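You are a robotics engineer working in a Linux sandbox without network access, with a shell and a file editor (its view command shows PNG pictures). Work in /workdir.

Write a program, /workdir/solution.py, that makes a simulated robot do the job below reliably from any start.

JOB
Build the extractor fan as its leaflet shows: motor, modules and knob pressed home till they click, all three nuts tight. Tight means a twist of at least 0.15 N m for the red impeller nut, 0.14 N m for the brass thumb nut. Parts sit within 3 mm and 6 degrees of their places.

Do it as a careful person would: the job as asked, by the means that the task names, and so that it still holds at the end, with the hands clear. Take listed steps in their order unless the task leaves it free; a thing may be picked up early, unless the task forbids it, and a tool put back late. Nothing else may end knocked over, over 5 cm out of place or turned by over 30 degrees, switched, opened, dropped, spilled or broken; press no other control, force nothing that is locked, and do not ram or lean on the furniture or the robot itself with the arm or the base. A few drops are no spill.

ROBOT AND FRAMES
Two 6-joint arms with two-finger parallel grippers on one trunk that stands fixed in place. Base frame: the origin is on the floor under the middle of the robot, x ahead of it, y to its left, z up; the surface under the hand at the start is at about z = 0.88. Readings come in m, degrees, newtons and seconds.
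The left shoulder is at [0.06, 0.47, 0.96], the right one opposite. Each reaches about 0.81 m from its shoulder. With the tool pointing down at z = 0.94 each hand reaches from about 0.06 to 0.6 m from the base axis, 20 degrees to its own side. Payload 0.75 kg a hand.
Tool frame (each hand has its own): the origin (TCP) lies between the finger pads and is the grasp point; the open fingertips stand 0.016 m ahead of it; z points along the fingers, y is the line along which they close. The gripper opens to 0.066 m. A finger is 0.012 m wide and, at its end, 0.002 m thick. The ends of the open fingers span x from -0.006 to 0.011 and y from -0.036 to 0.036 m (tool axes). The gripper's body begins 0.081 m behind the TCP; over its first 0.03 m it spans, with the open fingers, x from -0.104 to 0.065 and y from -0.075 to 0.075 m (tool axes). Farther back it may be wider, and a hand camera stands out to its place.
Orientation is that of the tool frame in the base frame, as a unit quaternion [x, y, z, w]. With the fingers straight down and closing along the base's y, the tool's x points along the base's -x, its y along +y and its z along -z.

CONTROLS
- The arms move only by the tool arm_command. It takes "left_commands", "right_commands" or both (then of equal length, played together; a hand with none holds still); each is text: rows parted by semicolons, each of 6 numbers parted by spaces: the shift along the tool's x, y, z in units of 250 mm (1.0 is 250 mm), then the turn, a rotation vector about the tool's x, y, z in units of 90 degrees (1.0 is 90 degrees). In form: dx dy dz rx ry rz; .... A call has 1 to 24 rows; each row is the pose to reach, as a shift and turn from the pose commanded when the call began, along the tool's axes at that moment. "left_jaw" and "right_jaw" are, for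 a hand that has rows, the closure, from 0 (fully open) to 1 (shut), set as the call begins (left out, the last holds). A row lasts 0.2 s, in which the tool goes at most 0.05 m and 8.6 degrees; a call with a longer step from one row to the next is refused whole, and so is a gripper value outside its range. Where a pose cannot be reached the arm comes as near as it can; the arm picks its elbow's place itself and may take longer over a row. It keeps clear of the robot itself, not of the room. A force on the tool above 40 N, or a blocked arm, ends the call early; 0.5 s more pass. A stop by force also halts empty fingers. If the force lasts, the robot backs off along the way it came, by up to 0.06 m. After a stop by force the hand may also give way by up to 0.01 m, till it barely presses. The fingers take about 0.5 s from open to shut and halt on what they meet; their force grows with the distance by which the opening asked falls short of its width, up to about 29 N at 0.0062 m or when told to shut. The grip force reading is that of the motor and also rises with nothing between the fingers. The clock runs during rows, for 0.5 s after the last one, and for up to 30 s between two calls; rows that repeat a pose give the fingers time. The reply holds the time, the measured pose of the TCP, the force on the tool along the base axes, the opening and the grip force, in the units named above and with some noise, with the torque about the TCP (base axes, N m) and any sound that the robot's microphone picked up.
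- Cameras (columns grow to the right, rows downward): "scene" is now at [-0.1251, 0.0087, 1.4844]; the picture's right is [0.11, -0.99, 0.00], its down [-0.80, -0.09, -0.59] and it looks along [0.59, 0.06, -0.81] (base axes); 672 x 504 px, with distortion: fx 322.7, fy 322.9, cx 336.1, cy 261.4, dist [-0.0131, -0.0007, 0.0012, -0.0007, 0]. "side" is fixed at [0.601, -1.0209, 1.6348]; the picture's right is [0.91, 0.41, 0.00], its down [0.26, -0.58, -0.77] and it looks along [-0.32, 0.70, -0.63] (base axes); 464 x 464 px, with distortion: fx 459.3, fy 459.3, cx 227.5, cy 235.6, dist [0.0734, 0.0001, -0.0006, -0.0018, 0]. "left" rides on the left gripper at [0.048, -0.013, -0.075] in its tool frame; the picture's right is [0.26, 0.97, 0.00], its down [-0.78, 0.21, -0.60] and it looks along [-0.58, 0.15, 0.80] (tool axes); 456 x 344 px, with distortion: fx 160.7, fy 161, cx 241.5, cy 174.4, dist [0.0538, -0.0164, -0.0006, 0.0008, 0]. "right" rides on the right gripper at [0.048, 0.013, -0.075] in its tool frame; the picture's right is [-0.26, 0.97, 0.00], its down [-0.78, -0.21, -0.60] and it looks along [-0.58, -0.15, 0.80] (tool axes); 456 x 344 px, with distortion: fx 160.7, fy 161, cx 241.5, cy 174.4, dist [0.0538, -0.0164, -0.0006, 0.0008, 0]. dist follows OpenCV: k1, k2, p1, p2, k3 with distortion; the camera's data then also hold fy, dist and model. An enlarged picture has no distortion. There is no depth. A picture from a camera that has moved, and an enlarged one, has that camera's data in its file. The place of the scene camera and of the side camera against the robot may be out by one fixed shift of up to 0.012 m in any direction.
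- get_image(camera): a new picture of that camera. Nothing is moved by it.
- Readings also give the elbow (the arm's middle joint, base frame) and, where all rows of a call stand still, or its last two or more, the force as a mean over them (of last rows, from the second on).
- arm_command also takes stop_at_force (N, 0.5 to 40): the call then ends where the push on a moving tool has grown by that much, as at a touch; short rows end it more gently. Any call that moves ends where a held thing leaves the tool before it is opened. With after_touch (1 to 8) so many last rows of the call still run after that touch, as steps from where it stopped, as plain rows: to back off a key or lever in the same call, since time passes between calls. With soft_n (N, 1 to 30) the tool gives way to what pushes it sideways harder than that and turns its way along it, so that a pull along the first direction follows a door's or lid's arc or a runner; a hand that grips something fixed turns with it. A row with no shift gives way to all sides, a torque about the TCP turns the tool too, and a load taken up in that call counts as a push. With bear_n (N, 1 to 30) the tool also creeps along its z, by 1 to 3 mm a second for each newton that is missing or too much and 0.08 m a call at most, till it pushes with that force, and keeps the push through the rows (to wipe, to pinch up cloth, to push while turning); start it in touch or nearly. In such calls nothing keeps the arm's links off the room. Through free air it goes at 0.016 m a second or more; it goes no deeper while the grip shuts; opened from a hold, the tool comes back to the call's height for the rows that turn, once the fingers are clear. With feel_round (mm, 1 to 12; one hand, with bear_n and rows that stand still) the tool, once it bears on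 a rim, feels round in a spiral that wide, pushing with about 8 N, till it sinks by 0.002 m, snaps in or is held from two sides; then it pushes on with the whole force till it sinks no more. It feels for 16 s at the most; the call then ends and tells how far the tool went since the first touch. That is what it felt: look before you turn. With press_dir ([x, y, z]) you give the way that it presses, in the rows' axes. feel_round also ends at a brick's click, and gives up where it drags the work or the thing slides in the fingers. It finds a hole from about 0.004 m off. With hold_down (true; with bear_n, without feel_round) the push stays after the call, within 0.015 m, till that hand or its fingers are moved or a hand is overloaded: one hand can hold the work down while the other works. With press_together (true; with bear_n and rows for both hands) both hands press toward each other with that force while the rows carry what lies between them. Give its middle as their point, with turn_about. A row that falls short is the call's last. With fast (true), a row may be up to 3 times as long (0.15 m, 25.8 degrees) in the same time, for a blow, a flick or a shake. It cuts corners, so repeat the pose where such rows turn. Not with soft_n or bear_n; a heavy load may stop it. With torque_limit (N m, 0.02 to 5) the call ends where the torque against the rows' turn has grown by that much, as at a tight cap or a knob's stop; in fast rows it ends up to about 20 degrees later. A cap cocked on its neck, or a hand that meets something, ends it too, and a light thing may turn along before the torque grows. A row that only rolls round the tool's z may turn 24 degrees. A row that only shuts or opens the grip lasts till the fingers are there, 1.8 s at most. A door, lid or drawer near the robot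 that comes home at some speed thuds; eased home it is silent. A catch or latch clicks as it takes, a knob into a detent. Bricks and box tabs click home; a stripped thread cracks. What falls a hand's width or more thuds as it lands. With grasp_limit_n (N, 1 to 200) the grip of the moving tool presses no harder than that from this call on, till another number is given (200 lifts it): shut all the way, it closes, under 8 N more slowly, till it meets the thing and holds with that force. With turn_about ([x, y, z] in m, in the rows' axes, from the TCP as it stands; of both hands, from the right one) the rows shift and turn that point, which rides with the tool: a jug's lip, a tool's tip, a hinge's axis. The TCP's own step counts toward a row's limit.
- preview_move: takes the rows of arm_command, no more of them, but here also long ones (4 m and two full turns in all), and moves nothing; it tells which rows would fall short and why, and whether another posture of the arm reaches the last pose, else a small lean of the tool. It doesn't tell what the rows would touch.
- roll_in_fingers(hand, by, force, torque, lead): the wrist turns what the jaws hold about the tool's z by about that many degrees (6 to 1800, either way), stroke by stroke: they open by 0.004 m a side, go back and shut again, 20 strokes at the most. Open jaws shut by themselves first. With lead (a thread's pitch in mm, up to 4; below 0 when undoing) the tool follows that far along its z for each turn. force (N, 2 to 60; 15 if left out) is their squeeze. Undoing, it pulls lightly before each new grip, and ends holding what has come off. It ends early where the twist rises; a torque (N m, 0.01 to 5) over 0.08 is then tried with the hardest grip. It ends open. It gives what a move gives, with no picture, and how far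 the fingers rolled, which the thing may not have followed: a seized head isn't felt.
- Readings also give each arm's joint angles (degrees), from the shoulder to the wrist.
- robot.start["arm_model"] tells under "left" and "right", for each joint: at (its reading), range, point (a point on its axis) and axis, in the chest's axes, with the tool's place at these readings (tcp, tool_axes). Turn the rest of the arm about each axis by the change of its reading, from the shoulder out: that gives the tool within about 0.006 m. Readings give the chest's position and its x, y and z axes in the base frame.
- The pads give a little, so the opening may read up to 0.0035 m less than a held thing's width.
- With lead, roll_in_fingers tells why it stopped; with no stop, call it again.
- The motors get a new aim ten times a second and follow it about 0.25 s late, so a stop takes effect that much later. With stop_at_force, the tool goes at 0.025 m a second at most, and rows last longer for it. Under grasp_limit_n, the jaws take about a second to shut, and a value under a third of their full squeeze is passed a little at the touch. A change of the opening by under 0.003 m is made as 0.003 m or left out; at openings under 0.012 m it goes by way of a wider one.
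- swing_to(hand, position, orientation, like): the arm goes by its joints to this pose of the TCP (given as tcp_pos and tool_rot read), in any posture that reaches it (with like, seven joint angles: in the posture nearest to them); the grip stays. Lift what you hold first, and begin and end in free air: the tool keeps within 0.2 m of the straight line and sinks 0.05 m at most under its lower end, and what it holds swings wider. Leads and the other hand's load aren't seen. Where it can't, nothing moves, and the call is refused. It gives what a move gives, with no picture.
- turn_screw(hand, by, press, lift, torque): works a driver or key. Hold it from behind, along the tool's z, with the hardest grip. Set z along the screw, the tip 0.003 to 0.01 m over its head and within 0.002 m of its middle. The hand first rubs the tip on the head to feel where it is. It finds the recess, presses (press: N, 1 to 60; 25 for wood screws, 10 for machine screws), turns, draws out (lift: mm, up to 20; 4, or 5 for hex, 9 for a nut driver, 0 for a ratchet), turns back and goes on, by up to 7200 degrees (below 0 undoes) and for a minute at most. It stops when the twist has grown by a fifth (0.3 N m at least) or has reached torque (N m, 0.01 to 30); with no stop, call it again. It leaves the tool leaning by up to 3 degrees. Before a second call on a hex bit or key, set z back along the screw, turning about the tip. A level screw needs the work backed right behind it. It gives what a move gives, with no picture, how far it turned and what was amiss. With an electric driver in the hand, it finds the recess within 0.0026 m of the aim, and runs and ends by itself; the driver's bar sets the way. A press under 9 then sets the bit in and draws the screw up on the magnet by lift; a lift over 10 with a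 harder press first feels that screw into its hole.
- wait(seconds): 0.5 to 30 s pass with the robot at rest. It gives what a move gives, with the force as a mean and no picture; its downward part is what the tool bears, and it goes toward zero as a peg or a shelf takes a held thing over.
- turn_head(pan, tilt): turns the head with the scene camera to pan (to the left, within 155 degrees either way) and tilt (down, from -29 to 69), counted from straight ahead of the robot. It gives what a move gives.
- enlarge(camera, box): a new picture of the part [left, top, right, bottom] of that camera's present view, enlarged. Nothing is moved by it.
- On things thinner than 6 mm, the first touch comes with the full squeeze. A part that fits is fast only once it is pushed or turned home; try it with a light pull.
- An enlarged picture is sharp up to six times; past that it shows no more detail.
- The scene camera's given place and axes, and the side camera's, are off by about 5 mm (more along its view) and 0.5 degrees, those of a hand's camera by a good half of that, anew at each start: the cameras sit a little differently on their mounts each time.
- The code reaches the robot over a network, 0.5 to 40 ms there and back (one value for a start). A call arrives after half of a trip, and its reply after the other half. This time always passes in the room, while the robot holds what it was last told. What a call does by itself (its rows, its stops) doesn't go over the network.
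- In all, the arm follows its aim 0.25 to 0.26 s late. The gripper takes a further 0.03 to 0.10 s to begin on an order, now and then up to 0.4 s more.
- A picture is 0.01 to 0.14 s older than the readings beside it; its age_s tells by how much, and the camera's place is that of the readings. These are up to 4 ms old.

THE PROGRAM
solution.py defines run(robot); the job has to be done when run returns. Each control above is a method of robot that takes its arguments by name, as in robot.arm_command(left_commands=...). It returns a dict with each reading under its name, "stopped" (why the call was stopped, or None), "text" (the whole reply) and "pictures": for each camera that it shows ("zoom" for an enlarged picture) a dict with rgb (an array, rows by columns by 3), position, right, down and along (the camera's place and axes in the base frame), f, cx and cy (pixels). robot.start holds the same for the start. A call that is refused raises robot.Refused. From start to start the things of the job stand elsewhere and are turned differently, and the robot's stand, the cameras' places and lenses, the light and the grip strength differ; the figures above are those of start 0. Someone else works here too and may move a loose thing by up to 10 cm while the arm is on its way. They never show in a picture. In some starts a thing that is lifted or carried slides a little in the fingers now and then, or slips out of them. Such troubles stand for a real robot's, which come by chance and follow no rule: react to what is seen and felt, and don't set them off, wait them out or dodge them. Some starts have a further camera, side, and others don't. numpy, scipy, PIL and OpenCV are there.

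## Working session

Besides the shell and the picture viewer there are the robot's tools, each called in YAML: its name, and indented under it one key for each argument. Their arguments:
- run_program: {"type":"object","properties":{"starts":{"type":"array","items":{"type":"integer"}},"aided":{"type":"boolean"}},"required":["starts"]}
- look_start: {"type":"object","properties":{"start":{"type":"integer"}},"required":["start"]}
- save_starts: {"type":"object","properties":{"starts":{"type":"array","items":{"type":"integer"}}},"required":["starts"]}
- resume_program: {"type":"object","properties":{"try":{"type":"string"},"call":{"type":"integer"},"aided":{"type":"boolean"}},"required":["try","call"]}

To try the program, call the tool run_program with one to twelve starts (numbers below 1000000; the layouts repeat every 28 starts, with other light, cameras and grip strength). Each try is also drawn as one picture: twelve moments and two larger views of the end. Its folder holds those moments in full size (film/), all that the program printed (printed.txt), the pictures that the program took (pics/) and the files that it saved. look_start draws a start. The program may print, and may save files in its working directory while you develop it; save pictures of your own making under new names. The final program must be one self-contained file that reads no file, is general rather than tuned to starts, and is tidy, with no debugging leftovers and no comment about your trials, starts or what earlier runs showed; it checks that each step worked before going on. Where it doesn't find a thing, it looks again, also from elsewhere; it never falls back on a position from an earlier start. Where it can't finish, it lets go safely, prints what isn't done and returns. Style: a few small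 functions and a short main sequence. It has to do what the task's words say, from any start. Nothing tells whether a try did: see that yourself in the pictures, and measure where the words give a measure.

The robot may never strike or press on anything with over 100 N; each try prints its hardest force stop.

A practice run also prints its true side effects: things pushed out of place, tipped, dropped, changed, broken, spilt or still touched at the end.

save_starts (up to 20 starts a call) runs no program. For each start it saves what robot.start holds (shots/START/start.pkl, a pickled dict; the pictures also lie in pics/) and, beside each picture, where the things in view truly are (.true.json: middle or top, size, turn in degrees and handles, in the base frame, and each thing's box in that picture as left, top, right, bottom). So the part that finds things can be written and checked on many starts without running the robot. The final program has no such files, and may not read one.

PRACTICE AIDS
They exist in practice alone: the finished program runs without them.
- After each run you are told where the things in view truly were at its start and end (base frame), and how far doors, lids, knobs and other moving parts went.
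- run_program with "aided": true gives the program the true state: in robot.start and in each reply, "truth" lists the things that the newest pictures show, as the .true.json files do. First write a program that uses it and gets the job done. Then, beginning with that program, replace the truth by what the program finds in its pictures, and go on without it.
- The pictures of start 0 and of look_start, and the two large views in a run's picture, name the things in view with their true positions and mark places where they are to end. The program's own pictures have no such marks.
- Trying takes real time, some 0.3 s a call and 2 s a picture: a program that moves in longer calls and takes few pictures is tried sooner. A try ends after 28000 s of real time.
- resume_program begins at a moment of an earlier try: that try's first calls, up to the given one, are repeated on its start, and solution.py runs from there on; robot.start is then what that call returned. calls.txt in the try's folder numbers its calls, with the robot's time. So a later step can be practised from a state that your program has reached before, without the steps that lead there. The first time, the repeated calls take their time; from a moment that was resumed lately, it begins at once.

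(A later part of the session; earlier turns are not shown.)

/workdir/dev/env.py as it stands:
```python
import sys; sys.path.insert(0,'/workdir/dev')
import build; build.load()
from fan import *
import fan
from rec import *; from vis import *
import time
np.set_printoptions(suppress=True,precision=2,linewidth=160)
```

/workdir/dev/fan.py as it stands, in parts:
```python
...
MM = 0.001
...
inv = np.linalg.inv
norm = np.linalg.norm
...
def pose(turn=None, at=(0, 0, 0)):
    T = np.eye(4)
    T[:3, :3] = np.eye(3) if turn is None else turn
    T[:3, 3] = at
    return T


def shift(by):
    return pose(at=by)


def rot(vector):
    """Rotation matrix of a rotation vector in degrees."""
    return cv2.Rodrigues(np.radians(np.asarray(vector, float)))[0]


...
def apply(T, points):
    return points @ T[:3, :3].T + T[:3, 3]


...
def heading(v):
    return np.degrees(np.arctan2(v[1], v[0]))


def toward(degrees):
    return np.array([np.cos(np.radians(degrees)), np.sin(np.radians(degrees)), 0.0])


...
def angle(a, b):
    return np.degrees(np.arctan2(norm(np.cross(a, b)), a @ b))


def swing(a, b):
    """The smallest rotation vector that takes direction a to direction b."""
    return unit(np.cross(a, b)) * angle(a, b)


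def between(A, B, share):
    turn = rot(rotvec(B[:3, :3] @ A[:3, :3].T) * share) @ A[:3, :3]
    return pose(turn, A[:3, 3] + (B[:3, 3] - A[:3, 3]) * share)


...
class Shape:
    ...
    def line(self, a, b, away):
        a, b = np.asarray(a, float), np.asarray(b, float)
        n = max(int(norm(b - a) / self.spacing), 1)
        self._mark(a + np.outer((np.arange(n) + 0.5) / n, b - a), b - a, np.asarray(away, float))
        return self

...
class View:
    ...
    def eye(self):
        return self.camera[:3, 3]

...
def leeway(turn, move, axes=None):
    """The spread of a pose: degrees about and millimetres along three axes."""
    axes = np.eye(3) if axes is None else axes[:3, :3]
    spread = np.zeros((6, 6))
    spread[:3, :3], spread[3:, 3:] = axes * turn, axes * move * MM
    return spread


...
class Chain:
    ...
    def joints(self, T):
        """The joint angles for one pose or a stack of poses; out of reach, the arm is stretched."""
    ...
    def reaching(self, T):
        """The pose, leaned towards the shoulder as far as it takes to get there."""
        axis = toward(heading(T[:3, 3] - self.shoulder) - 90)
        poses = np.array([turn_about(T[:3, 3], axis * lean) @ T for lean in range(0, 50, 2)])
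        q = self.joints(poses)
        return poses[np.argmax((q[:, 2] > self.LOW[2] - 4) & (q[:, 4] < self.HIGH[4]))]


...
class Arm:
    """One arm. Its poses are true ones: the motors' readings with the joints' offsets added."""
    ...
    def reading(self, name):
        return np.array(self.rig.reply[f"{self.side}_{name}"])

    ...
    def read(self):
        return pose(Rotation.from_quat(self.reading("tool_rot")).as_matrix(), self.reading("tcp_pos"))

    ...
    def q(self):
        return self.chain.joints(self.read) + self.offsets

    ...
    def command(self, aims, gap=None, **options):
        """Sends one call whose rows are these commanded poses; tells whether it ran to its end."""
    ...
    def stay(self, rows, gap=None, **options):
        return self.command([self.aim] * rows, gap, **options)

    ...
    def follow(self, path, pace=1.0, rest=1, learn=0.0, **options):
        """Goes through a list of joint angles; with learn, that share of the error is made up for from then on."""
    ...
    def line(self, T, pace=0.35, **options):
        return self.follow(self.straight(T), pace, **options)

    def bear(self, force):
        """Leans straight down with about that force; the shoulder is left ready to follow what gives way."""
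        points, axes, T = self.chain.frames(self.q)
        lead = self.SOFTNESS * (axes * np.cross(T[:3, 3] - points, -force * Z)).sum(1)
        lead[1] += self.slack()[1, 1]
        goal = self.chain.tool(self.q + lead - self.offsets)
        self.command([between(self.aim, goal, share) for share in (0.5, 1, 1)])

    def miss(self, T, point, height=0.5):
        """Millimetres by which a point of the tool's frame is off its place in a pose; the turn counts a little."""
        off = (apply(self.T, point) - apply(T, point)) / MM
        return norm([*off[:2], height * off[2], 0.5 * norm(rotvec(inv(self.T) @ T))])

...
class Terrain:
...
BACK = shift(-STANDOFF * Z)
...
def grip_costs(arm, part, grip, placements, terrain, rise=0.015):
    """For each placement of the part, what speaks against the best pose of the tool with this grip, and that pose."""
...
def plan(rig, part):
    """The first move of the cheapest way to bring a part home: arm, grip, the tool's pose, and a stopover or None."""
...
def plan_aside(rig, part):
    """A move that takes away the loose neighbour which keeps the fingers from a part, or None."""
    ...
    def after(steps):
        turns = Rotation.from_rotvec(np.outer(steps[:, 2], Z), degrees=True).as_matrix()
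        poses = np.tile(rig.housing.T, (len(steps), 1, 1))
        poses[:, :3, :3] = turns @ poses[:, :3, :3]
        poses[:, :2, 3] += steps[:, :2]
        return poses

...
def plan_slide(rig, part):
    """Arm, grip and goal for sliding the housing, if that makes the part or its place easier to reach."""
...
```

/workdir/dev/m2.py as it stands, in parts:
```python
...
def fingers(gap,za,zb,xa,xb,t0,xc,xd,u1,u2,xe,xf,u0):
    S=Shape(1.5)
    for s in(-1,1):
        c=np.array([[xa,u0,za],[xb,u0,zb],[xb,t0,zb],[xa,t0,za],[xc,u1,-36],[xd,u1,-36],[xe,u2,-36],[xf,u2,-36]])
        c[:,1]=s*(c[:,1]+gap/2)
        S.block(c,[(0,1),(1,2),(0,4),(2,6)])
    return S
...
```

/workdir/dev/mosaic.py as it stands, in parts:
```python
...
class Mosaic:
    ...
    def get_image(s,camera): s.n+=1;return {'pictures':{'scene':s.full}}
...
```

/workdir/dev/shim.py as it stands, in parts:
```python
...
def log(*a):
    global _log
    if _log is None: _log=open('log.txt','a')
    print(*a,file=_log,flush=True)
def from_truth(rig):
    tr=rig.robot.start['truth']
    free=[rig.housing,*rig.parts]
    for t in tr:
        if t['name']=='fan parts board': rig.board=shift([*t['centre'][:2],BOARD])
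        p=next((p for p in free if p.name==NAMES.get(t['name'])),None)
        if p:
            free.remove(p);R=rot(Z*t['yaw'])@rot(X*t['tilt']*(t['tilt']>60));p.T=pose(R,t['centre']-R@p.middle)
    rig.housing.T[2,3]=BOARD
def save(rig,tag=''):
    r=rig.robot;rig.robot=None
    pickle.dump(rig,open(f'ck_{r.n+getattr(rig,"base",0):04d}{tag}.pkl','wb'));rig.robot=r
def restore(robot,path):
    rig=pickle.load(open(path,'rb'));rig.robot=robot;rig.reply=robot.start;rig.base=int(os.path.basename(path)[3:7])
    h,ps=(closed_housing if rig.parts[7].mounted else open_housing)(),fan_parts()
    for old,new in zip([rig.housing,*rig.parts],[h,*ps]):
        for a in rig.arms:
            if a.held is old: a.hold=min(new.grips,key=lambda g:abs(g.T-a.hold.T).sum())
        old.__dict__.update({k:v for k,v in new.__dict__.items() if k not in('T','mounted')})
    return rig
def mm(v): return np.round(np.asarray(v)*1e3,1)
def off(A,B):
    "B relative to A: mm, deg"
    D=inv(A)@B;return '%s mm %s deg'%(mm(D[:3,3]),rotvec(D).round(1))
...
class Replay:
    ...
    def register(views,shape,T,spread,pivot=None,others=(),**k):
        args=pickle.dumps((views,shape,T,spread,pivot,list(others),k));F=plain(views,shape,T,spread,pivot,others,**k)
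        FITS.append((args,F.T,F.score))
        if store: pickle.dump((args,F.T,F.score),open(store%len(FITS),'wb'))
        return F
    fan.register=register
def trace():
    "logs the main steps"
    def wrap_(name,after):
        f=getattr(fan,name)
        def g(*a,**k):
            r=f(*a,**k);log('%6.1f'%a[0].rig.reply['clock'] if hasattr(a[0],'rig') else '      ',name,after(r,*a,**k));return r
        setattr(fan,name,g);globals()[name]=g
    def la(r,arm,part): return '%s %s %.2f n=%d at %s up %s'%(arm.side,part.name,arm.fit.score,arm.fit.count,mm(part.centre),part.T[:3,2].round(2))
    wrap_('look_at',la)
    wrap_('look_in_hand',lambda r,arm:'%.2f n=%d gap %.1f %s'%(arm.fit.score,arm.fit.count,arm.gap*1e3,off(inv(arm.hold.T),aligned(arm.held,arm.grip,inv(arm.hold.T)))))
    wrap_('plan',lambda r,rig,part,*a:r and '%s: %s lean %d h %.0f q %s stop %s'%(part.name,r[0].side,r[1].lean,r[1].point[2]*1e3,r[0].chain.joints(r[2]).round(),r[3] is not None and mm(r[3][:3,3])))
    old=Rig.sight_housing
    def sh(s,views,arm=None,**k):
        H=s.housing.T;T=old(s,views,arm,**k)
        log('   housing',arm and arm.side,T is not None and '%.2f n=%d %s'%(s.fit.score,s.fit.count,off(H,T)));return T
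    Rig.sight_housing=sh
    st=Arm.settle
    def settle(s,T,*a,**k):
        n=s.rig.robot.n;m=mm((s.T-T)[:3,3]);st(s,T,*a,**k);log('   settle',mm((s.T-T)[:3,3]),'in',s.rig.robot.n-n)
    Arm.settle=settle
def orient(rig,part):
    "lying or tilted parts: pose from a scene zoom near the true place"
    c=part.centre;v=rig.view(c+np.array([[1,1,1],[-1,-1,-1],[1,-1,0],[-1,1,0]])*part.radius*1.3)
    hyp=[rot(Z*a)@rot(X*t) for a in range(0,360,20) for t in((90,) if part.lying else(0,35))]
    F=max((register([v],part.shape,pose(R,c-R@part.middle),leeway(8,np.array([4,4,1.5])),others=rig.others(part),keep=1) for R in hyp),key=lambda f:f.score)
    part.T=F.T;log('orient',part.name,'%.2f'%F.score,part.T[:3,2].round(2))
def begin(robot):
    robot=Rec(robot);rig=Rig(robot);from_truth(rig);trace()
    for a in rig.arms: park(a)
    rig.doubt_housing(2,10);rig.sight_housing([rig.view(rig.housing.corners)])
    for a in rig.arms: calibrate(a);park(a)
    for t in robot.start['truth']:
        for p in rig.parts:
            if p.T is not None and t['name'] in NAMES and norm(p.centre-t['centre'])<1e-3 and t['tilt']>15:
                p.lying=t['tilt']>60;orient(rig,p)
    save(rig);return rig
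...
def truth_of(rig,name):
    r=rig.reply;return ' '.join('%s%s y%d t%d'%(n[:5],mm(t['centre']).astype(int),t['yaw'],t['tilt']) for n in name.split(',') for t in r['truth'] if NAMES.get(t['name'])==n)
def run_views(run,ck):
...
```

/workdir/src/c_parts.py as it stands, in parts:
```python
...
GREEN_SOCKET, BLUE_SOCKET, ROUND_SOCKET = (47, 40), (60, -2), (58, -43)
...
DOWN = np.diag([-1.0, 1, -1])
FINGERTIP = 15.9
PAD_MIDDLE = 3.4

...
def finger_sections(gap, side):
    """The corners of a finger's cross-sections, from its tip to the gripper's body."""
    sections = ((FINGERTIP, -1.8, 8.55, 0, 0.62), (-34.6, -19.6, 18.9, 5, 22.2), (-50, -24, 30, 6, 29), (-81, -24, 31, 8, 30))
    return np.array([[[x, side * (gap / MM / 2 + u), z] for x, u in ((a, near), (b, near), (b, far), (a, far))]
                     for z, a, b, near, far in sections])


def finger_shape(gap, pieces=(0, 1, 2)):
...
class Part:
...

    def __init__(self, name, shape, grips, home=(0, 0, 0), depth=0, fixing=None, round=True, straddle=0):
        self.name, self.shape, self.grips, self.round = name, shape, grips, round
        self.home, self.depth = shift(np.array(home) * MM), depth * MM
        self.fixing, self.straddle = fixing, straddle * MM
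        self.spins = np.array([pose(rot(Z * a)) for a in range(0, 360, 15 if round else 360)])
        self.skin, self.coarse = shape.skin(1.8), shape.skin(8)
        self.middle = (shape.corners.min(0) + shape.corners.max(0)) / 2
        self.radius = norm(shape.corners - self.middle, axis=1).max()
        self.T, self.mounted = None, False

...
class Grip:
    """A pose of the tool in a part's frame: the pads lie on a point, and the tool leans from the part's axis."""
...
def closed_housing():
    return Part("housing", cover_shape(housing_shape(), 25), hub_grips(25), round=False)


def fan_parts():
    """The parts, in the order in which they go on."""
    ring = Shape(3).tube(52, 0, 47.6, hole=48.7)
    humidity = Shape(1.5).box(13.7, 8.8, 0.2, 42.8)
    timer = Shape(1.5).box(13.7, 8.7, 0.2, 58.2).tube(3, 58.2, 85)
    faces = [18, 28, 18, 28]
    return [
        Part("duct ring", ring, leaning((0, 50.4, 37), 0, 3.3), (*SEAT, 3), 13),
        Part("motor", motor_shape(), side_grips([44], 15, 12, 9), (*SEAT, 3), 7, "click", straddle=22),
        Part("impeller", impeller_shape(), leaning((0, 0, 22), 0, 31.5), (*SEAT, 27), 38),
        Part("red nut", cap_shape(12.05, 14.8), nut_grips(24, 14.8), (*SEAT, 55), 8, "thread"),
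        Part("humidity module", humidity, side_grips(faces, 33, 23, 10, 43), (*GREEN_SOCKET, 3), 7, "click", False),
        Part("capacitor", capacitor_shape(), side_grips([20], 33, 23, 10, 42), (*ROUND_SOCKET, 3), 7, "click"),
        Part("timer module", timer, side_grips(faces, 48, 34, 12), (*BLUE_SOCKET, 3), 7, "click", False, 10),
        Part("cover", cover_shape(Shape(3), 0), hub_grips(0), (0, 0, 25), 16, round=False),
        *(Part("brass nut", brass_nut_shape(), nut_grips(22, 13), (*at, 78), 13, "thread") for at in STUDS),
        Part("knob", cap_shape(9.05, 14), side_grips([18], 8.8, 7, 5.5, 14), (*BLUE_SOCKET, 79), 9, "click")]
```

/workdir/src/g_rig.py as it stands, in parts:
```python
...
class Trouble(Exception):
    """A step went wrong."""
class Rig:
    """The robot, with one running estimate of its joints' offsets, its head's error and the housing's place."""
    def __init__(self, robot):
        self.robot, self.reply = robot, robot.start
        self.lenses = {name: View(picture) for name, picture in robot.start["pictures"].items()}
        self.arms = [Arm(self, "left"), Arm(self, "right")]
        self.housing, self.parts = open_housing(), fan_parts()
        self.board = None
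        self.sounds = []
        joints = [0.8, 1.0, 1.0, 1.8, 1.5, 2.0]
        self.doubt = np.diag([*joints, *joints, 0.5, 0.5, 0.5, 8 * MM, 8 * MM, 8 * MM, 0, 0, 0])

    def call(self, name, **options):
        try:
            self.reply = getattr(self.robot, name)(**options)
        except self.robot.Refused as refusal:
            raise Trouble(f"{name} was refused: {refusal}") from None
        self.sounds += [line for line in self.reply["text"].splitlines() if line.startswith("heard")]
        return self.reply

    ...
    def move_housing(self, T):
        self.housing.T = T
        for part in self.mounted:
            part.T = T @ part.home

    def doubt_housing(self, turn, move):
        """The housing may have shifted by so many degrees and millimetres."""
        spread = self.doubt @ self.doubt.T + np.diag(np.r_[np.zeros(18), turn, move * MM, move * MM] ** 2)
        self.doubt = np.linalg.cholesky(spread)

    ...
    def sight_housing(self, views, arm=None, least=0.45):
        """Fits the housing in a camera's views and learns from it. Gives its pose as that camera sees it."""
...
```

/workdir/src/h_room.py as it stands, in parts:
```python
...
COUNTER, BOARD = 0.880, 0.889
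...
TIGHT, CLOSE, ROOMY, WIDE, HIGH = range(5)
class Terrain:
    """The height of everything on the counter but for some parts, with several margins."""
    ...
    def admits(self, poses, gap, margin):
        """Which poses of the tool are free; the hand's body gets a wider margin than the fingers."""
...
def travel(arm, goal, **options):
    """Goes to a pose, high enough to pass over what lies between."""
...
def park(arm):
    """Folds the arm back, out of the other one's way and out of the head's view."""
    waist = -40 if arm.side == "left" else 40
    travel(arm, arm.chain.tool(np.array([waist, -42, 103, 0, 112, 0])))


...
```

View /workdir/start0/pics/000_side.png

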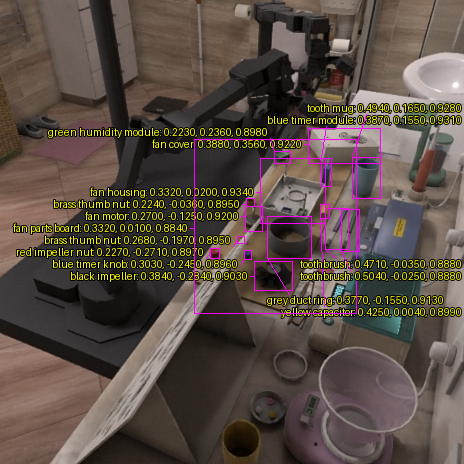

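```bash
cd /workdir && ls runs/021_start0 | head -30; cat runs/021_start0/*.py 2>/dev/null | head -80; cat runs/021_start0/log.txt | cut -c1-200 | tail -70; cat dev/calls.py
```

```text
calls.txt
ck_0284_seated.pkl
film
film.png
log.pkl
log.txt
pics
printed.txt
solution.py
exec(open('/workdir/dev/env.py').read())
import shim
from shim import *
def bear(arm,force):
    pts,axes,T=arm.chain.frames(arm.q)
    lead=arm.SOFTNESS*(axes*np.cross(T[:3,3]-pts,-force*Z)).sum(1)
    lead[1]+=arm.slack()[1,1]
    goal=arm.chain.tool(arm.q+lead+arm.trim*0-arm.offsets)
    arm.command([between(arm.aim,goal,s) for s in(.5,1,1)])
def run(robot):
    robot=Rec(robot);rig=restore(robot,glob.glob('/workdir/runs/017_start0/ck_*_hover.pkl')[0]);trace()
    arm=rig.arms[0];part=arm.held;grip=arm.hold
    tool=tool_for(arm,rig.housing.T@part.home)
    def st(tag): log(tag,'%s tilt %.1f q6 %.0f gap %.1f Fz %.0f Mz %.2f'%(mm((arm.T-tool)[:3,3]),angle(arm.T[:3,2],-Z),arm.q[5],arm.gap*1e3,arm.reading('wrist_force')[2],arm.reading('moment')[2]),truth_of(rig,'red nut,motor,housing'),[l[:120] for l in rig.reply['text'].splitlines() if l.startswith(('heard','stopped'))] or '')
    arm.line(shift((part.depth-5*MM)*Z)@tool,0.05);st('down')
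    arm.stay(2,0,grasp_limit_n=LIGHT_GRIP)
    roll(arm,-120,8,arm.grip,torque_limit=0.1);st('start')
    part.T=arm.T@arm.grip;arm.held=None
    for k in range(10):
        rig.doubt_housing(3,2)
        h=regrip(arm,part,grip,-STROKE,20);st('grip h=%.1f sc %.2f'%(h*1e3,arm.fit.score))
        if k%2==0:
            bear(arm,4);st('load')
            ok=roll(arm,2*STROKE,torque_limit=0.09);st('roll')
        else:
            ok=roll(arm,2*STROKE,torque_limit=0.09,bear_n=3);st('bear roll')
        arm.line(arm.T)
        if not ok: break
    h=regrip(arm,part,grip,-STROKE,200);st('grip h=%.1f'%(h*1e3))
    save(rig,'_seated')
    bear(arm,8)
    for k in range(14): roll(arm,8,2,torque_limit=0.5);st('tight')
down [0.6 0.1 7.6] tilt 4.2 q6 2 gap 23.5 Fz 7 Mz 0.00 red n[334  45 961] y120 t0 motor[334  45 924] y-134 t0 housi[334  19 934] y-90 t0 
start [-3.3  3.2  7. ] tilt 4.2 q6 121 gap 23.6 Fz 3 Mz 0.05 red n[334  45 960] y1 t0 motor[334  45 924] y-134 t0 housi[334  18 934] y-90 t0 
   housing left 0.63 n=384 [-0.4  1.5  0.3] mm [-0.  -0.   0.4] deg
grip h=7.1 sc 0.65 [-0.2  2.7  9.9] tilt 0.1 q6 -150 gap 23.3 Fz 3 Mz 0.08 red n[334  45 960] y1 t0 motor[334  45 924] y-134 t0 housi[334  18 934] y-90 t0 
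load [0.  2.8 9.8] tilt 0.1 q6 -150 gap 23.3 Fz 8 Mz -0.01 red n[334  45 960] y1 t0 motor[334  45 924] y-134 t0 housi[334  18 934] y-90 t0 
roll [0.3 2.9 8.6] tilt 0.1 q6 149 gap 23.3 Fz 8 Mz 0.04 red n[335  45 959] y62 t0 motor[334  45 924] y-134 t0 housi[334  18 934] y-90 t0 
   housing left 0.62 n=373 [0.1 0.3 0.4] mm [-0. -0. -0.] deg
grip h=5.9 sc 0.63 [0.1 3.4 8. ] tilt 0.2 q6 -150 gap 23.1 Fz 2 Mz 0.03 red n[335  45 959] y62 t0 motor[334  45 924] y-134 t0 housi[334  18 934] y-90 t0 
bear roll [-0.1  3.2  6.3] tilt 0.2 q6 149 gap 23.1 Fz 17 Mz 0.04 red n[335  45 958] y122 t0 motor[335  45 924] y-134 t0 housi[334  18 934] y-91 t0 
   housing left 0.61 n=364 [0.  0.2 0.5] mm [-0.   0.  -0.2] deg
grip h=4.6 sc 0.62 [0.8 2.6 8.6] tilt 0.4 q6 -149 gap 23.3 Fz 5 Mz 0.05 red n[335  45 958] y122 t0 motor[335  45 924] y-134 t0 housi[335  18 934] y-91 t0 
load [1.3 2.6 8.4] tilt 0.5 q6 -149 gap 23.3 Fz 16 Mz 0.03 red n[335  45 958] y122 t0 motor[335  45 924] y-134 t0 housi[335  18 934] y-91 t0 
roll [1.5 2.7 7.1] tilt 0.5 q6 150 gap 23.3 Fz 10 Mz 0.04 red n[335  45 957] y-177 t0 motor[335  45 924] y-134 t0 housi[335  18 934] y-91 t0 
   housing left 0.62 n=388 [0.2 0.7 0.3] mm [-0.  -0.  -0.3] deg
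grip h=4.0 sc 0.62 [1.1 3.7 6.8] tilt 0.1 q6 -149 gap 23.3 Fz 0 Mz 0.00 red n[335  45 957] y-177 t0 motor[335  45 924] y-134 t0 housi[335  18 934] y-91 t0 
bear roll [0.7 3.5 5.4] tilt 0.2 q6 150 gap 23.3 Fz 0 Mz 0.06 red n[335  45 956] y-116 t0 motor[335  45 924] y-134 t0 housi[335  18 934] y-91 t0 
   housing left 0.62 n=379 [-0.2 -0.2  0.2] mm [-0.  -0.  -0.1] deg
grip h=2.9 sc 0.63 [1.1 3.4 6.7] tilt 0.4 q6 -150 gap 23.3 Fz 0 Mz -0.01 red n[336  45 956] y-117 t0 motor[336  45 924] y-134 t0 housi[335  18 934] y-91 t0 
load [1.2 3.4 6.6] tilt 0.3 q6 -150 gap 23.3 Fz 12 Mz -0.01 red n[336  45 956] y-117 t0 motor[336  45 924] y-134 t0 housi[335  18 934] y-91 t0 
roll [1.  2.9 5.3] tilt 0.6 q6 149 gap 23.3 Fz 5 Mz 0.05 red n[336  45 955] y-56 t0 motor[336  45 924] y-134 t0 housi[335  18 934] y-91 t0 
   housing left 0.63 n=375 [0.  0.2 0.2] mm [-0.  -0.  -0.2] deg
grip h=1.8 sc 0.64 [1.1 5.4 3.6] tilt 0.3 q6 -150 gap 23.1 Fz -1 Mz 0.05 red n[336  47 955] y-56 t0 motor[336  47 924] y-134 t0 housi[335  20 935] y-91 t0 
bear roll [1.1 4.4 2. ] tilt 1.4 q6 150 gap 23.1 Fz 4 Mz 0.05 red n[337  46 954] y4 t0 motor[337  46 924] y-136 t0 housi[335  19 934] y-93 t0 
   housing left 0.63 n=393 [-0.9 -0.   0.2] mm [-0.  -0.  -1.6] deg
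grip h=0.8 sc 0.61 [2.7 4.1 4.1] tilt 0.4 q6 -150 gap 23.3 Fz 4 Mz 0.04 red n[337  46 954] y4 t0 motor[337  46 924] y-136 t0 housi[336  19 934] y-93 t0 
load [2.9 4.3 4.1] tilt 0.5 q6 -150 gap 23.3 Fz 4 Mz -0.01 red n[337  46 954] y4 t0 motor[337  46 924] y-136 t0 housi[336  19 934] y-93 t0 
roll [4.8 5.  1.9] tilt 0.5 q6 111 gap 22.3 Fz -0 Mz -0.06 red n[335  46 953] y126 t0 motor[335  46 924] y-131 t0 housi[336  19 935] y-87 t0 ['stopped in row 14 (left hand): the torque grew by the amo
   housing left 0.63 n=375 [0.5 1.5 0.4] mm [ 0.  -0.   6.4] deg
grip h=-0.1 [0.1 3.7 2.8] tilt 0.1 q6 -150 gap 23.0 Fz 1 Mz -0.06 red n[335  46 953] y126 t0 motor[335  46 924] y-130 t0 housi[336  19 935] y-86 t0 
tight [0.5 3.5 2. ] tilt 0.2 q6 -143 gap 22.8 Fz 15 Mz 0.15 red n[335  46 953] y123 t0 motor[335  46 924] y-132 t0 housi[336  19 934] y-86 t0 
tight [0.4 3.2 1.3] tilt 0.2 q6 -134 gap 22.3 Fz 16 Mz 0.21 red n[335  46 953] y121 t0 motor[335  46 924] y-133 t0 housi[336  19 934] y-86 t0 
tight [0.4 3.1 0.9] tilt 0.1 q6 -127 gap 22.3 Fz 8 Mz 0.22 red n[335  46 953] y115 t0 motor[335  46 924] y-136 t0 housi[336  19 934] y-86 t0 
tight [0.6 3.3 0.7] tilt 0.1 q6 -119 gap 22.3 Fz 20 Mz 0.29 red n[335  46 953] y110 t0 motor[335  46 924] y-139 t0 housi[336  19 934] y-87 t0 
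tight [0.5 3.2 0.6] tilt 0.1 q6 -111 gap 22.4 Fz 19 Mz 0.34 red n[335  46 953] y103 t0 motor[335  46 924] y-144 t0 housi[336  19 934] y-87 t0 
tight [0.3 3.1 0.4] tilt 0.1 q6 -103 gap 22.3 Fz 9 Mz 0.34 red n[335  46 953] y96 t0 motor[335  46 924] y-148 t0 housi[336  19 934] y-87 t0 
tight [-0.2  2.7  0.2] tilt 0.2 q6 -95 gap 22.6 Fz 16 Mz 0.33 red n[335  46 953] y92 t0 motor[335  46 924] y-153 t0 housi[336  19 934] y-87 t0 
tight [-0.4  2.6  0. ] tilt 0.2 q6 -87 gap 22.7 Fz 20 Mz 0.31 red n[335  46 953] y87 t0 motor[335  46 924] y-157 t0 housi[336  19 934] y-87 t0 
tight [-1.5  2.4 -0.1] tilt 0.4 q6 -79 gap 22.4 Fz 20 Mz 0.26 red n[335  46 953] y84 t0 motor[335  46 924] y-160 t0 housi[337  19 934] y-87 t0 
tight [-2.4  2.3  0.1] tilt 0.5 q6 -71 gap 22.1 Fz 22 Mz 0.25 red n[335  46 953] y81 t0 motor[335  46 924] y-163 t0 housi[337  19 934] y-87 t0 
tight [-3.2  2.7 -0.3] tilt 0.7 q6 -63 gap 22.0 Fz 22 Mz 0.36 red n[336  46 953] y78 t0 motor[335  46 924] y-166 t0 housi[337  19 934] y-87 t0 
tight [-3.9  3.2 -0.2] tilt 0.7 q6 -55 gap 21.7 Fz 17 Mz 0.33 red n[336  45 953] y75 t0 motor[336  45 924] y-169 t0 housi[337  19 934] y-87 t0 
tight [-3.7  3.7 -0.2] tilt 0.9 q6 -47 gap 21.7 Fz 23 Mz 0.40 red n[336  45 953] y68 t0 motor[336  45 924] y-174 t0 housi[337  18 934] y-87 t0 
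tight [-3.1  4.  -0.5] tilt 0.9 q6 -39 gap 21.7 Fz 18 Mz 0.45 red n[336  45 953] y61 t0 motor[336  45 924] y-179 t0 housi[338  18 934] y-87 t0 
import sys;exec(open('/workdir/dev/env.py').read())
run=sys.argv[1];d,log=load(glob.glob(f'/workdir/runs/{run}*')[0]);a,b=int(sys.argv[2]),int(sys.argv[3])
for n,name,kw,r,t in log:
    if a<=n<=b and 'clock' in r:
        side=kw.get('hand') or ('left' if 'left_commands' in kw else 'right')
        rows=kw.get(side+'_commands','').split(';')
        q=np.array(r[side+'_joint angles'])[[0,1,3,4,5,6]]
        extra=[l for l in r['text'].splitlines() if not l.startswith(('left_','right_','chest','head','clock','left joints','right joints','stops so far'))]
        print(n,'%.1f'%r['clock'],name[:4],side[0],len(rows),{k:v for k,v in kw.items() if 'commands' not in k and k not in('press_dir','hand')} or '',np.round(np.array(r[side+'_tcp_pos'])*1e3,1),q.round(1),'F',np.round(r[side+'_wrist_force']),'M',np.array(r[side+'_moment']),'g%.1f'%(r[side+'_finger_gap']*1e3),str(extra or '')[:300])
```

```bash
cd /workdir && python - <<'E'
import re
def sub(f,a,b,n=1):
    s=open(f).read();assert a in s,(f,a);open(f,'w').write(s.replace(a,b,n))
sub('src/g_rig.py','        self.sounds = []\n','        self.clicks = 0\n')
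sub('src/g_rig.py','''        self.sounds += [line for line in self.reply["text"].splitlines() if line.startswith("heard")]
''','''        sounds = " ".join(line for line in self.reply["text"].splitlines() if line.startswith("heard"))
        self.clicks += sounds.count("snap") - sounds.count("pop")
''')
sub('src/h_room.py','''    waist = -40 if arm.side == "left" else 40
    travel(arm, arm.chain.tool(np.array([waist, -42, 103, 0, 112, 0])))
''','''    folded = np.array([-40 if arm.side == "left" else 40, -42, 103, 0, 112, 0])
    if abs(arm.q - folded).max() > 8:
        travel(arm, arm.chain.tool(folded))
''')
sub('src/c_parts.py','fixing=None, round=True, straddle=0):','fixing=None, round=True, top=0, straddle=0):')
sub('src/c_parts.py','self.fixing, self.straddle = fixing, straddle * MM','self.fixing, self.top, self.straddle = fixing, top * MM, straddle * MM')
sub('src/c_parts.py','7, "click", straddle=22)','7, "click", top=23, straddle=22)')
sub('src/c_parts.py','(*GREEN_SOCKET, 3), 7, "click", False)','(*GREEN_SOCKET, 3), 7, "click", False, 43)')
sub('src/c_parts.py','(*ROUND_SOCKET, 3), 7, "click")','(*ROUND_SOCKET, 3), 7, "click", top=42)')
sub('src/c_parts.py','7, "click", False, 10)','7, "click", False, 58, 10)')
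sub('src/c_parts.py','(*BLUE_SOCKET, 79), 9, "click")','(*BLUE_SOCKET, 79), 9, "click", top=14)')
E
cat > src/k_hands.py <<'E'
# ---------------------------------------------------------------- picking and placing

def look_at(arm, part):
    """Refines the pose of a part in front of the hand's camera."""
    view = arm.view(part.centre + (part.corners - part.centre) * (1 + 0.008 / part.radius))
    fit = register([view], part.shape, part.T, leeway(3, np.array([3, 3, 1.5])), others=arm.rig.others(part))
    arm.fit = fit
    if fit.score < 0.42:
        raise Trouble(f"the {part.name} is not where it was")
    part.T = fit.T


def look_in_hand(arm):
    """Refines the pose of the held part in the fingers."""
    part = arm.held
    others = arm.rig.others(part)
    view = arm.view(part.centre + (part.corners - part.centre) * (1 + 0.004 / part.radius))
    pads = apply(view.tool, Grip.DEPTH * MM * Z)
    snug, loose = (register([view], part.shape, view.tool @ arm.grip, leeway(*np.array(spread), view.tool), pads, others)
                   for spread in (([0.3, 0.6, 0.3], [1, 0.7, 0.7]), ([3, 7, 3], [2.5, 1, 3])))
    fit = loose if loose.score > snug.score + 0.04 else snug
    arm.fit = fit
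    if fit.score < 0.35:
        raise Trouble(f"the {part.name} is not in the fingers as it was")
    arm.grip = inv(view.tool) @ fit.T


def look_at_housing(arm):
    """The pose of the housing as the hand's camera sees it."""
    housing = arm.rig.sight_housing([arm.view(arm.rig.housing.corners)], arm)
    if housing is None:
        raise Trouble("the housing is not where it was")
    return housing


def aligned(part, T, like):
    """The pose T of a part, with a round part turned about its axis to be most like another pose."""
    if not part.round:
        return T
    return pose(rot(swing(like[:3, 2], T[:3, 2])) @ like[:3, :3], T[:3, 3])


def take_hold(arm, part, grip, tool):
    """Goes to a part, looks at it from near by and grips it."""
    rig, planned = arm.rig, tool @ inv(grip.T)
    for other in rig.arms:
        if other is not arm:
            park(other)
    terrain = Terrain(rig) if part is rig.housing else Terrain(rig, part)
    roomy = terrain.admits(np.array([tool, tool @ BACK]), grip.opening, CLOSE).all()
    travel(arm, tool @ BACK, gap=grip.opening if roomy else grip.ajar)
    for back in (14 * MM, 0):
        if part is not rig.housing:
            look_at(arm, part)
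        tool = aligned(part, look_at_housing(arm) if part is rig.housing else part.T, planned) @ grip.T
        arm.settle(tool @ shift(-back * Z), -6 * MM * tool[:3, 2], 6 if back else 1.6)
    arm.stay(5, 0, grasp_limit_n=200)
    if abs(arm.gap - grip.width) > 4.5 * MM or arm.gap < grip.width / 4:
        raise Trouble(f"the fingers missed the {part.name}")


def pick(arm, part, grip, tool):
    take_hold(arm, part, grip, tool)
    before = part.T if part.name == "impeller" else aligned(part, part.T, tool @ inv(grip.T))
    arm.held, arm.grip, arm.hold = part, inv(arm.T) @ before, grip
    arm.line(shift(15 * MM * Z) @ arm.T)
    arm.line(arm.chain.reaching(shift(20 * MM * Z) @ arm.T), 0.6)
    look_in_hand(arm)


def tool_for(arm, T, rise=0.015):
    """The best pose of the tool that puts the held part at T."""
    part, now = arm.held, arm.T @ arm.grip
    if norm((now - T)[:2, 3]) > 8 * MM or angle(now[:3, 2], T[:3, 2]) > 20:
        cost, tools = grip_costs(arm, part, arm.hold, T[None], Terrain(arm.rig), rise)
        if not np.isfinite(cost[0]):
            raise Trouble(f"there is no room to put the {part.name} down")
        now = tools[0] @ arm.grip
    return aligned(part, T, now) @ inv(arm.grip)


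def release(arm, grip):
    """Opens the fingers and draws them back."""
    arm.line(arm.T)
    if arm.held:
        arm.held.T, arm.held = arm.T @ arm.grip, None
    arm.stay(3, grip.ajar)
    arm.line(arm.T @ BACK)


def set_down(arm, T):
    part, tool = arm.held, tool_for(arm, T)
    travel(arm, shift(15 * MM * Z) @ tool)
    look_in_hand(arm)
    tool = aligned(part, T, tool @ arm.grip) @ inv(arm.grip)
    arm.line(shift(4 * MM * Z) @ tool)
    arm.line(shift(-2 * MM * Z) @ tool, 0.1)
    release(arm, arm.hold)
    look_at(arm, part)


def slide(arm, grip, goal):
    """Slides the housing over the board."""
    rig = arm.rig
    start = rig.housing.T
    take_hold(arm, rig.housing, grip, start @ grip.T)
    start = rig.housing.T
    hold = inv(start) @ arm.T
    arm.follow([arm.chain.joints(between(start, goal, share) @ hold) for share in np.linspace(0, 1, 30)], 0.25)
    reached = arm.T @ inv(hold)
    rig.move_housing(pose(rot(Z * heading(reached[:3, 0])), [*reached[:2, 3], BOARD]))
    rig.doubt_housing(4, 5)
    release(arm, grip)
    look_at_housing(arm)


# ---------------------------------------------------------------- fitting parts

def place_seen(arm):
    """The place of the held part in the housing, as the arm reckons."""
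    rig, part = arm.rig, arm.held
    look_in_hand(arm)
    if part.name != "cover":
        return look_at_housing(arm) @ part.home
    held = arm.T @ arm.grip
    view = rig.view(np.vstack([rig.housing.corners, apply(held, part.shape.corners)]))
    view.screens = [(finger_shape(arm.gap), arm.T)]
    housing = rig.sight_housing([view], least=0.35)
    fit = register([view], part.shape, held, leeway(np.array([0.3, 0.3, 1]), np.array([2, 2, 0.5])))
    arm.fit = fit
    if housing is None or fit.score < 0.35:
        raise Trouble("the head's camera does not show the cover over the housing")
    return held @ inv(fit.T) @ housing @ part.home


def hover(arm):
    """Brings the held part to just above its place. Gives the tool's pose with the part home."""
    rig, part = arm.rig, arm.held
    tool = tool_for(arm, rig.housing.T @ part.home, part.depth + 8 * MM)
    if norm((arm.T - tool)[:2, 3]) > 10 * MM:
        travel(arm, arm.chain.reaching(shift((part.depth + 22 * MM) * Z) @ tool))
    for above, within in ((12 * MM, 3), (4 * MM, 1.3)):
        tool = aligned(part, place_seen(arm), tool @ arm.grip) @ inv(arm.grip)
        arm.settle(shift((part.depth + above) * Z) @ tool, 6 * MM * Z, within, arm.grip[:3, 3], 0.3)
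    return tool


def height_above(arm, tool):
    """How far the held part is above where it would be with the tool in that pose."""
    return (arm.T @ arm.grip - tool @ arm.grip)[2, 3]


def press(arm, force, rows=8, circle=0):
    """Pushes straight down, if need be in a widening circle of that many millimetres."""
    shifts = [toward(52 * k) * r * MM for k, r in enumerate(np.linspace(0.4, 1, rows - 1) * circle)] + [0 * Z]
    arm.command([shift(s) @ arm.aim for s in shifts], bear_n=force, press_dir=[float(v) for v in -arm.aim[2, :3]])


def enter(arm):
    """Gets the held part into the mouth of its place. Gives the tool's pose with the part home."""
    part = arm.held
    for circle in (0, 0, 2, 2, 3, 4):
        tool = hover(arm)
        arm.line(shift((part.depth - 6 * MM) * Z) @ tool, 0.05)
        if circle and height_above(arm, tool) > part.depth - 2 * MM:
            press(arm, 3, 18, circle)
        arm.rig.doubt_housing(0.5, 1.5)
        if height_above(arm, tool) < part.depth - 2 * MM:
            return tool
        arm.line(shift((part.depth + 10 * MM) * Z) @ tool)
    raise Trouble(f"the {part.name} does not go in")


def press_on_top(arm, part, force):
    """Pushes a part down with the fingertips, which stand above it."""
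    turn = arm.T[:3, :3]
    tip = min((np.array([x, 0, FINGERTIP]) * MM for x in TIP_EDGES), key=lambda point: turn[2] @ point)
    tool = pose(turn, apply(look_at_housing(arm) @ part.home, part.top * Z) - turn @ tip)
    arm.line(shift(16 * MM * Z) @ tool)
    arm.stay(4, part.straddle)
    arm.settle(shift(7 * MM * Z) @ tool, 5 * MM * Z, 1.5, tip)
    press(arm, force, 12)
    arm.line(shift(16 * MM * Z) @ tool)


def insert(arm):
    """Lowers the held part into its place, and presses it till it clicks if it is one that does."""
    rig, part, grip = arm.rig, arm.held, arm.hold
    clicks = rig.clicks + (part.fixing == "click")
    tool = enter(arm)
    if part.depth > 10 * MM:
        arm.line(shift(-MM * Z) @ tool, 0.08)
    press(arm, 25 if part.fixing else 4)
    arm.off = height_above(arm, tool)
    release(arm, grip)
    rig.doubt_housing(0.5, 1.5)
    for force in (25, 30, 30):
        if rig.clicks < clicks:
            press_on_top(arm, part, force)
    if rig.clicks < clicks:
        raise Trouble(f"the {part.name} does not click")


E
cat > src/l_nuts.py <<'E'
# ---------------------------------------------------------------- nuts

STROKE = 150  # the wrist rolls this far either way
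LIGHT_GRIP, TURNING_GRIP, FULL_GRIP = 5, 20, 200


def roll(arm, degrees, step=22, about=np.eye(4), **options):
    """Turns the tool about the z of a frame that rides with it; tells whether it got there."""
    count = int(abs(degrees) / step) + 1
    aims = [arm.aim @ about @ pose(rot(Z * degrees * (k + 1) / count)) @ inv(about) for k in range(count)]
    return all(arm.command(aims[k:k + 24], **options) for k in range(0, count, 24))


def centre_over(arm, point):
    """Puts the tool upright on a point, without rolling it."""
    for _ in range(6):
        goal = pose(rot(swing(arm.T[:3, 2], -Z)) @ arm.T[:3, :3], point)
        if arm.miss(goal, Grip.DEPTH * MM * Z, 0.4) < 0.9:
            break
        arm.line(goal, learn=0.4)


def look_at_nut(arm, nut):
    """Finds how high on its thread the nut is."""
    rig = arm.rig
    rig.doubt_housing(3, 2)
    home = look_at_housing(arm) @ nut.home
    nut.T = shift((nut.T - home)[2, 3] * Z) @ home
    view = arm.view(nut.centre + (nut.corners - nut.centre) * 1.6)
    fit = register([view], nut.shape, nut.T, leeway(0.3, np.array([0.5, 0.5, 2])), others=rig.others(nut))
    arm.fit = fit
    if fit.score < 0.35:
        raise Trouble(f"the {nut.name} is not on its thread")
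    nut.T = fit.T
    return (nut.T - home)[2, 3]


def regrip(arm, nut, force):
    """Lets go of the nut, rolls the wrist back and grips again. Gives the nut's height on its thread."""
    grip = nut.grips[0]
    arm.stay(3, grip.ajar + 3 * MM)
    centre_over(arm, apply(nut.T, grip.point) + Grip.DEPTH * MM * Z)
    roll(arm, -STROKE - arm.q[5])
    height = look_at_nut(arm, nut)
    centre_over(arm, apply(nut.T, grip.point) + Grip.DEPTH * MM * Z)
    arm.stay(6, 0, grasp_limit_n=force)
    return height


def start_thread(arm):
    """Sets the held nut on the tip of its thread and gives it a first, gentle turn about its own axis."""
    nut, tool = arm.held, hover(arm)
    arm.line(shift((nut.depth - 5 * MM) * Z) @ tool, 0.05)
    arm.stay(2, 0, grasp_limit_n=LIGHT_GRIP)
    roll(arm, max(arm.q[5] - STROKE, -120), 8, arm.grip, torque_limit=0.1)
    nut.T, arm.held = arm.T @ arm.grip, None


def tighten(arm, nut):
    """Twists the nut on in small steps; tells whether it got tight."""
    regrip(arm, nut, FULL_GRIP)
    arm.bear(8)
    twists = [0] * 4
    while arm.q[5] < STROKE and twists[-1] < 0.27 and np.median(twists[-4:]) < 0.21:
        roll(arm, 8, 2.1)
        twists.append(arm.reading("moment")[2])
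    arm.twists = twists[4:]
    tight = arm.q[5] < STROKE
    arm.line(arm.T)
    return tight


def screw(arm):
    """Runs the held nut down its thread, stroke by stroke, and tightens it."""
    nut = arm.held
    start_thread(arm)
    for _ in range(30):
        near = regrip(arm, nut, TURNING_GRIP) < 1.8 * MM
        arm.bear(4)
        free = roll(arm, 2 * STROKE, 8 if near else 22, torque_limit=0.09)
        arm.line(arm.T)
        if near and not free and tighten(arm, nut):
            return release(arm, nut.grips[0])
    raise Trouble(f"the {nut.name} does not get tight")


E
cat > src/m_job.py <<'E'
# ---------------------------------------------------------------- the job

def fetch(rig, part):
    """Gets a part into a hand that can put it home, after whatever moves that takes. Gives that arm."""
    aside = plan_aside(rig, part)
    if aside:
        other, arm, grip, tool, place = aside
        pick(arm, other, grip, tool)
        set_down(arm, place)
    for _ in range(3):
        move = plan_slide(rig, part)
        if move is None:
            break
        slide(*move)
    for _ in range(5):
        arm, grip, tool, stopover = plan(rig, part)
        pick(arm, part, grip, tool)
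        if stopover is None:
            return arm
        set_down(arm, stopover)
    raise Trouble(f"there is no way to bring the {part.name} home")


def mount(rig, part):
    arm = fetch(rig, part)
    (screw if part.fixing == "thread" else insert)(arm)
    part.mounted = True
    T = rig.housing.T
    if part.name == "cover":
        rig.housing = closed_housing()
    rig.move_housing(T)
E
python - <<'E'
def sub(f,a,b,n=1):
    s=open(f).read();assert a in s,(f,a);open(f,'w').write(s.replace(a,b,n))
sub('/workdir/src/c_parts.py','FINGERTIP = 15.9\n','FINGERTIP, TIP_EDGES = 15.9, (-1.8, 8.55)\n')
sub('/workdir/src/c_parts.py','((FINGERTIP, -1.8, 8.55, 0, 0.62)','((FINGERTIP, *TIP_EDGES, 0, 0.62)')
s=open('/workdir/dev/shim.py').read()
a=s.index('def trace():');b=s.index('def orient(')
s=s[:a]+'''def trace(pictures=False):
    "logs the main steps"
    def wrap_(name,after):
        f=getattr(fan,name)
        def g(*a,**k):
            rig=getattr(a[0],'rig',a[0]);pre='%s'
            try: r=f(*a,**k)
            except Trouble as e:
                if not getattr(e,'logged',0): log('#%d %.0f'%(num(rig),rig.reply['clock']),'TROUBLE',name,e,'%.2f'%a[0].fit.score if hasattr(a[0],'fit') else '')
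                e.logged=1;raise
            t=after(r,*a,**k)
            if t is not None: log('#%d %.0f'%(num(rig),rig.reply['clock']),name,t)
            return r
        setattr(fan,name,g);globals()[name]=g
    wrap_('look_at',lambda r,arm,part:'%s %s %.2f n=%d at %s up %s'%(arm.side[0],part.name,arm.fit.score,arm.fit.count,mm(part.centre),part.T[:3,2].round(2)))
    wrap_('look_in_hand',lambda r,arm:'%.2f n=%d gap %.1f %s'%(arm.fit.score,arm.fit.count,arm.gap*1e3,off(inv(arm.hold.T),aligned(arm.held,arm.grip,inv(arm.hold.T)))))
    wrap_('plan',lambda r,rig,part,*a:r and '%s: %s lean %d h %.0f q %s stop %s'%(part.name,r[0].side,r[1].lean,r[1].point[2]*1e3,r[0].chain.joints(r[2]).round(),r[3] is not None and mm(r[3][:3,3])))
    wrap_('plan_slide',lambda r,rig,part:r and '%s: %s lean %d %s'%(part.name,r[0].side,r[1].lean,off(rig.housing.T,r[2])))
    wrap_('plan_aside',lambda r,rig,part:r and '%s: %s'%(part.name,r[0].name))
    wrap_('slide',lambda r,arm,grip,goal:off(goal,arm.rig.housing.T))
    wrap_('take_hold',lambda r,arm,part,*a:'gap %.1f'%(arm.gap*1e3))
    wrap_('place_seen',lambda r,arm:'%.2f %s'%(arm.fit.score,off(r,aligned(arm.held,arm.T@arm.grip,r))))
    wrap_('enter',lambda r,arm:'h %.1f'%(height_above(arm,r)*1e3))
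    wrap_('insert',lambda r,arm:'h %.1f clicks %d'%(arm.off*1e3,arm.rig.clicks))
    wrap_('press',lambda r,arm,f,*a:'%d %s at %s F %s clicks %d'%(f,a,mm(arm.T[:3,3]),arm.reading('wrist_force').round(),arm.rig.clicks))
    wrap_('regrip',lambda r,arm,nut,f:'h %.1f sc %.2f gap %.1f clicks %d %s'%(r*1e3,arm.fit.score,arm.gap*1e3,arm.rig.clicks,truth_of(arm.rig,nut.name+',housing')))
    wrap_('tighten',lambda r,arm,nut:'%s %s'%(r,np.array(arm.twists)))
    for n in 'set_down travel look_at_housing screw start_thread press_on_top'.split(): wrap_(n,lambda r,*a,**k:None)
    old=Rig.sight_housing
    def sh(s,views,arm=None,**k):
        H=s.housing.T;T=old(s,views,arm,**k)
        log('   housing',arm and arm.side,T is not None and '%.2f n=%d %s'%(s.fit.score,s.fit.count,off(H,T)));return T
    Rig.sight_housing=sh
    st=Arm.settle
    def settle(s,T,*a,**k):
        n=s.rig.robot.n;m=mm((s.T-T)[:3,3]);st(s,T,*a,**k);log('   settle',mm((s.T-T)[:3,3]),'in',s.rig.robot.n-n)
    Arm.settle=settle
    call=Rig.call
    def rc(s,name,**k):
        r=call(s,name,**k);t=[l[:110] for l in r['text'].splitlines() if l.startswith(('heard','stopped')) or 'out of reach' in l]
        if t: log('#%d'%num(s),'  >',t)
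        return r
    Rig.call=rc
def num(rig): return rig.robot.n+getattr(rig,'base',0)
'''+s[b:]
s=s.replace("r=rig.reply;return ' '.join('%s%s y%d t%d'%(n[:5],mm(t['centre']).astype(int),t['yaw'],t['tilt']) for n in name.split(',') for t in r['truth']","r=rig.reply;return ' '.join('%s%s y%d t%d'%(n[:5],mm(t['centre']).astype(int),t['yaw'],t['tilt']) for n in name.split(',') for t in r.get('truth',[])")
s=s.replace("rig.base=int(os.path.basename(path)[3:7])","rig.base=int(os.path.basename(path)[3:7]);rig.__dict__.setdefault('clicks',0)")
open('/workdir/dev/shim.py','w').write(s)
E
cat > solution.py <<'E'
exec(open('/workdir/dev/env.py').read())
import shim
from shim import *
def run(robot):
    rig=begin(robot)
    for p in rig.parts:
        if p.T is None: print('missing',p.name);return
        try: fan.mount(rig,p)
        except Trouble as e:
            print('#%d'%num(rig),e);save(rig,'_fail');return
        save(rig,'_'+p.name[:4]);log('DONE',p.name,truth_of(rig,p.name+',housing'))
    print('done',rig.reply['clock'])
E
python -c "exec(open('/workdir/dev/env.py').read())" && python dev/top.py 0 1 3 5 6 9
```

```text
(no output)
```

View /tmp/m.png

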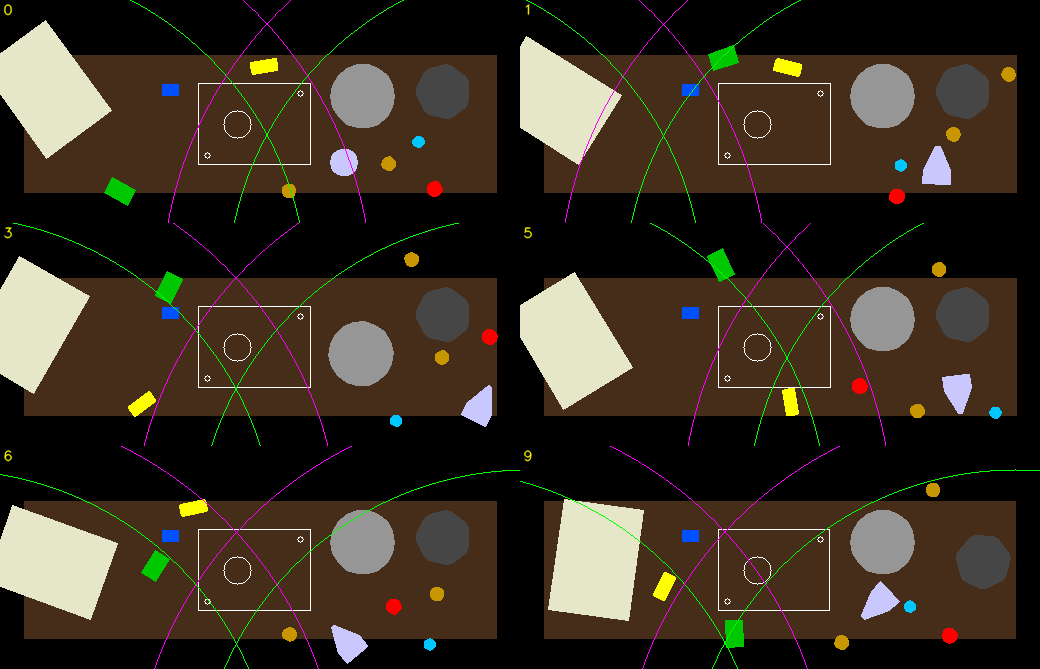

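```bash
cd /workdir && python - <<'E'
s=open('/workdir/dev/shim.py').read()
s=s.replace('''def from_truth(rig):
    tr=rig.robot.start['truth']
''','''def from_truth(rig,tr=None):
    tr=tr or rig.robot.start['truth']
''')
s=s.replace('''    for a in rig.arms: park(a)
    rig.doubt_housing(2,10)''','''    for a in rig.arms: park(a)
    tr=robot.get_image(camera='scene')['truth']
    tr=tr+[t for t in robot.start['truth'] if 'centre' in t and not any(norm(np.subtract(t['centre'],u['centre']))<.004 for u in tr if 'centre' in u)]
    from_truth(rig,tr)
    rig.doubt_housing(2,10)''')
s=s.replace("    for t in robot.start['truth']:\n        for p in rig.parts:","    for t in tr:\n        for p in rig.parts:")
open('/workdir/dev/shim.py','w').write(s)
E
```

```text
(no output)
```

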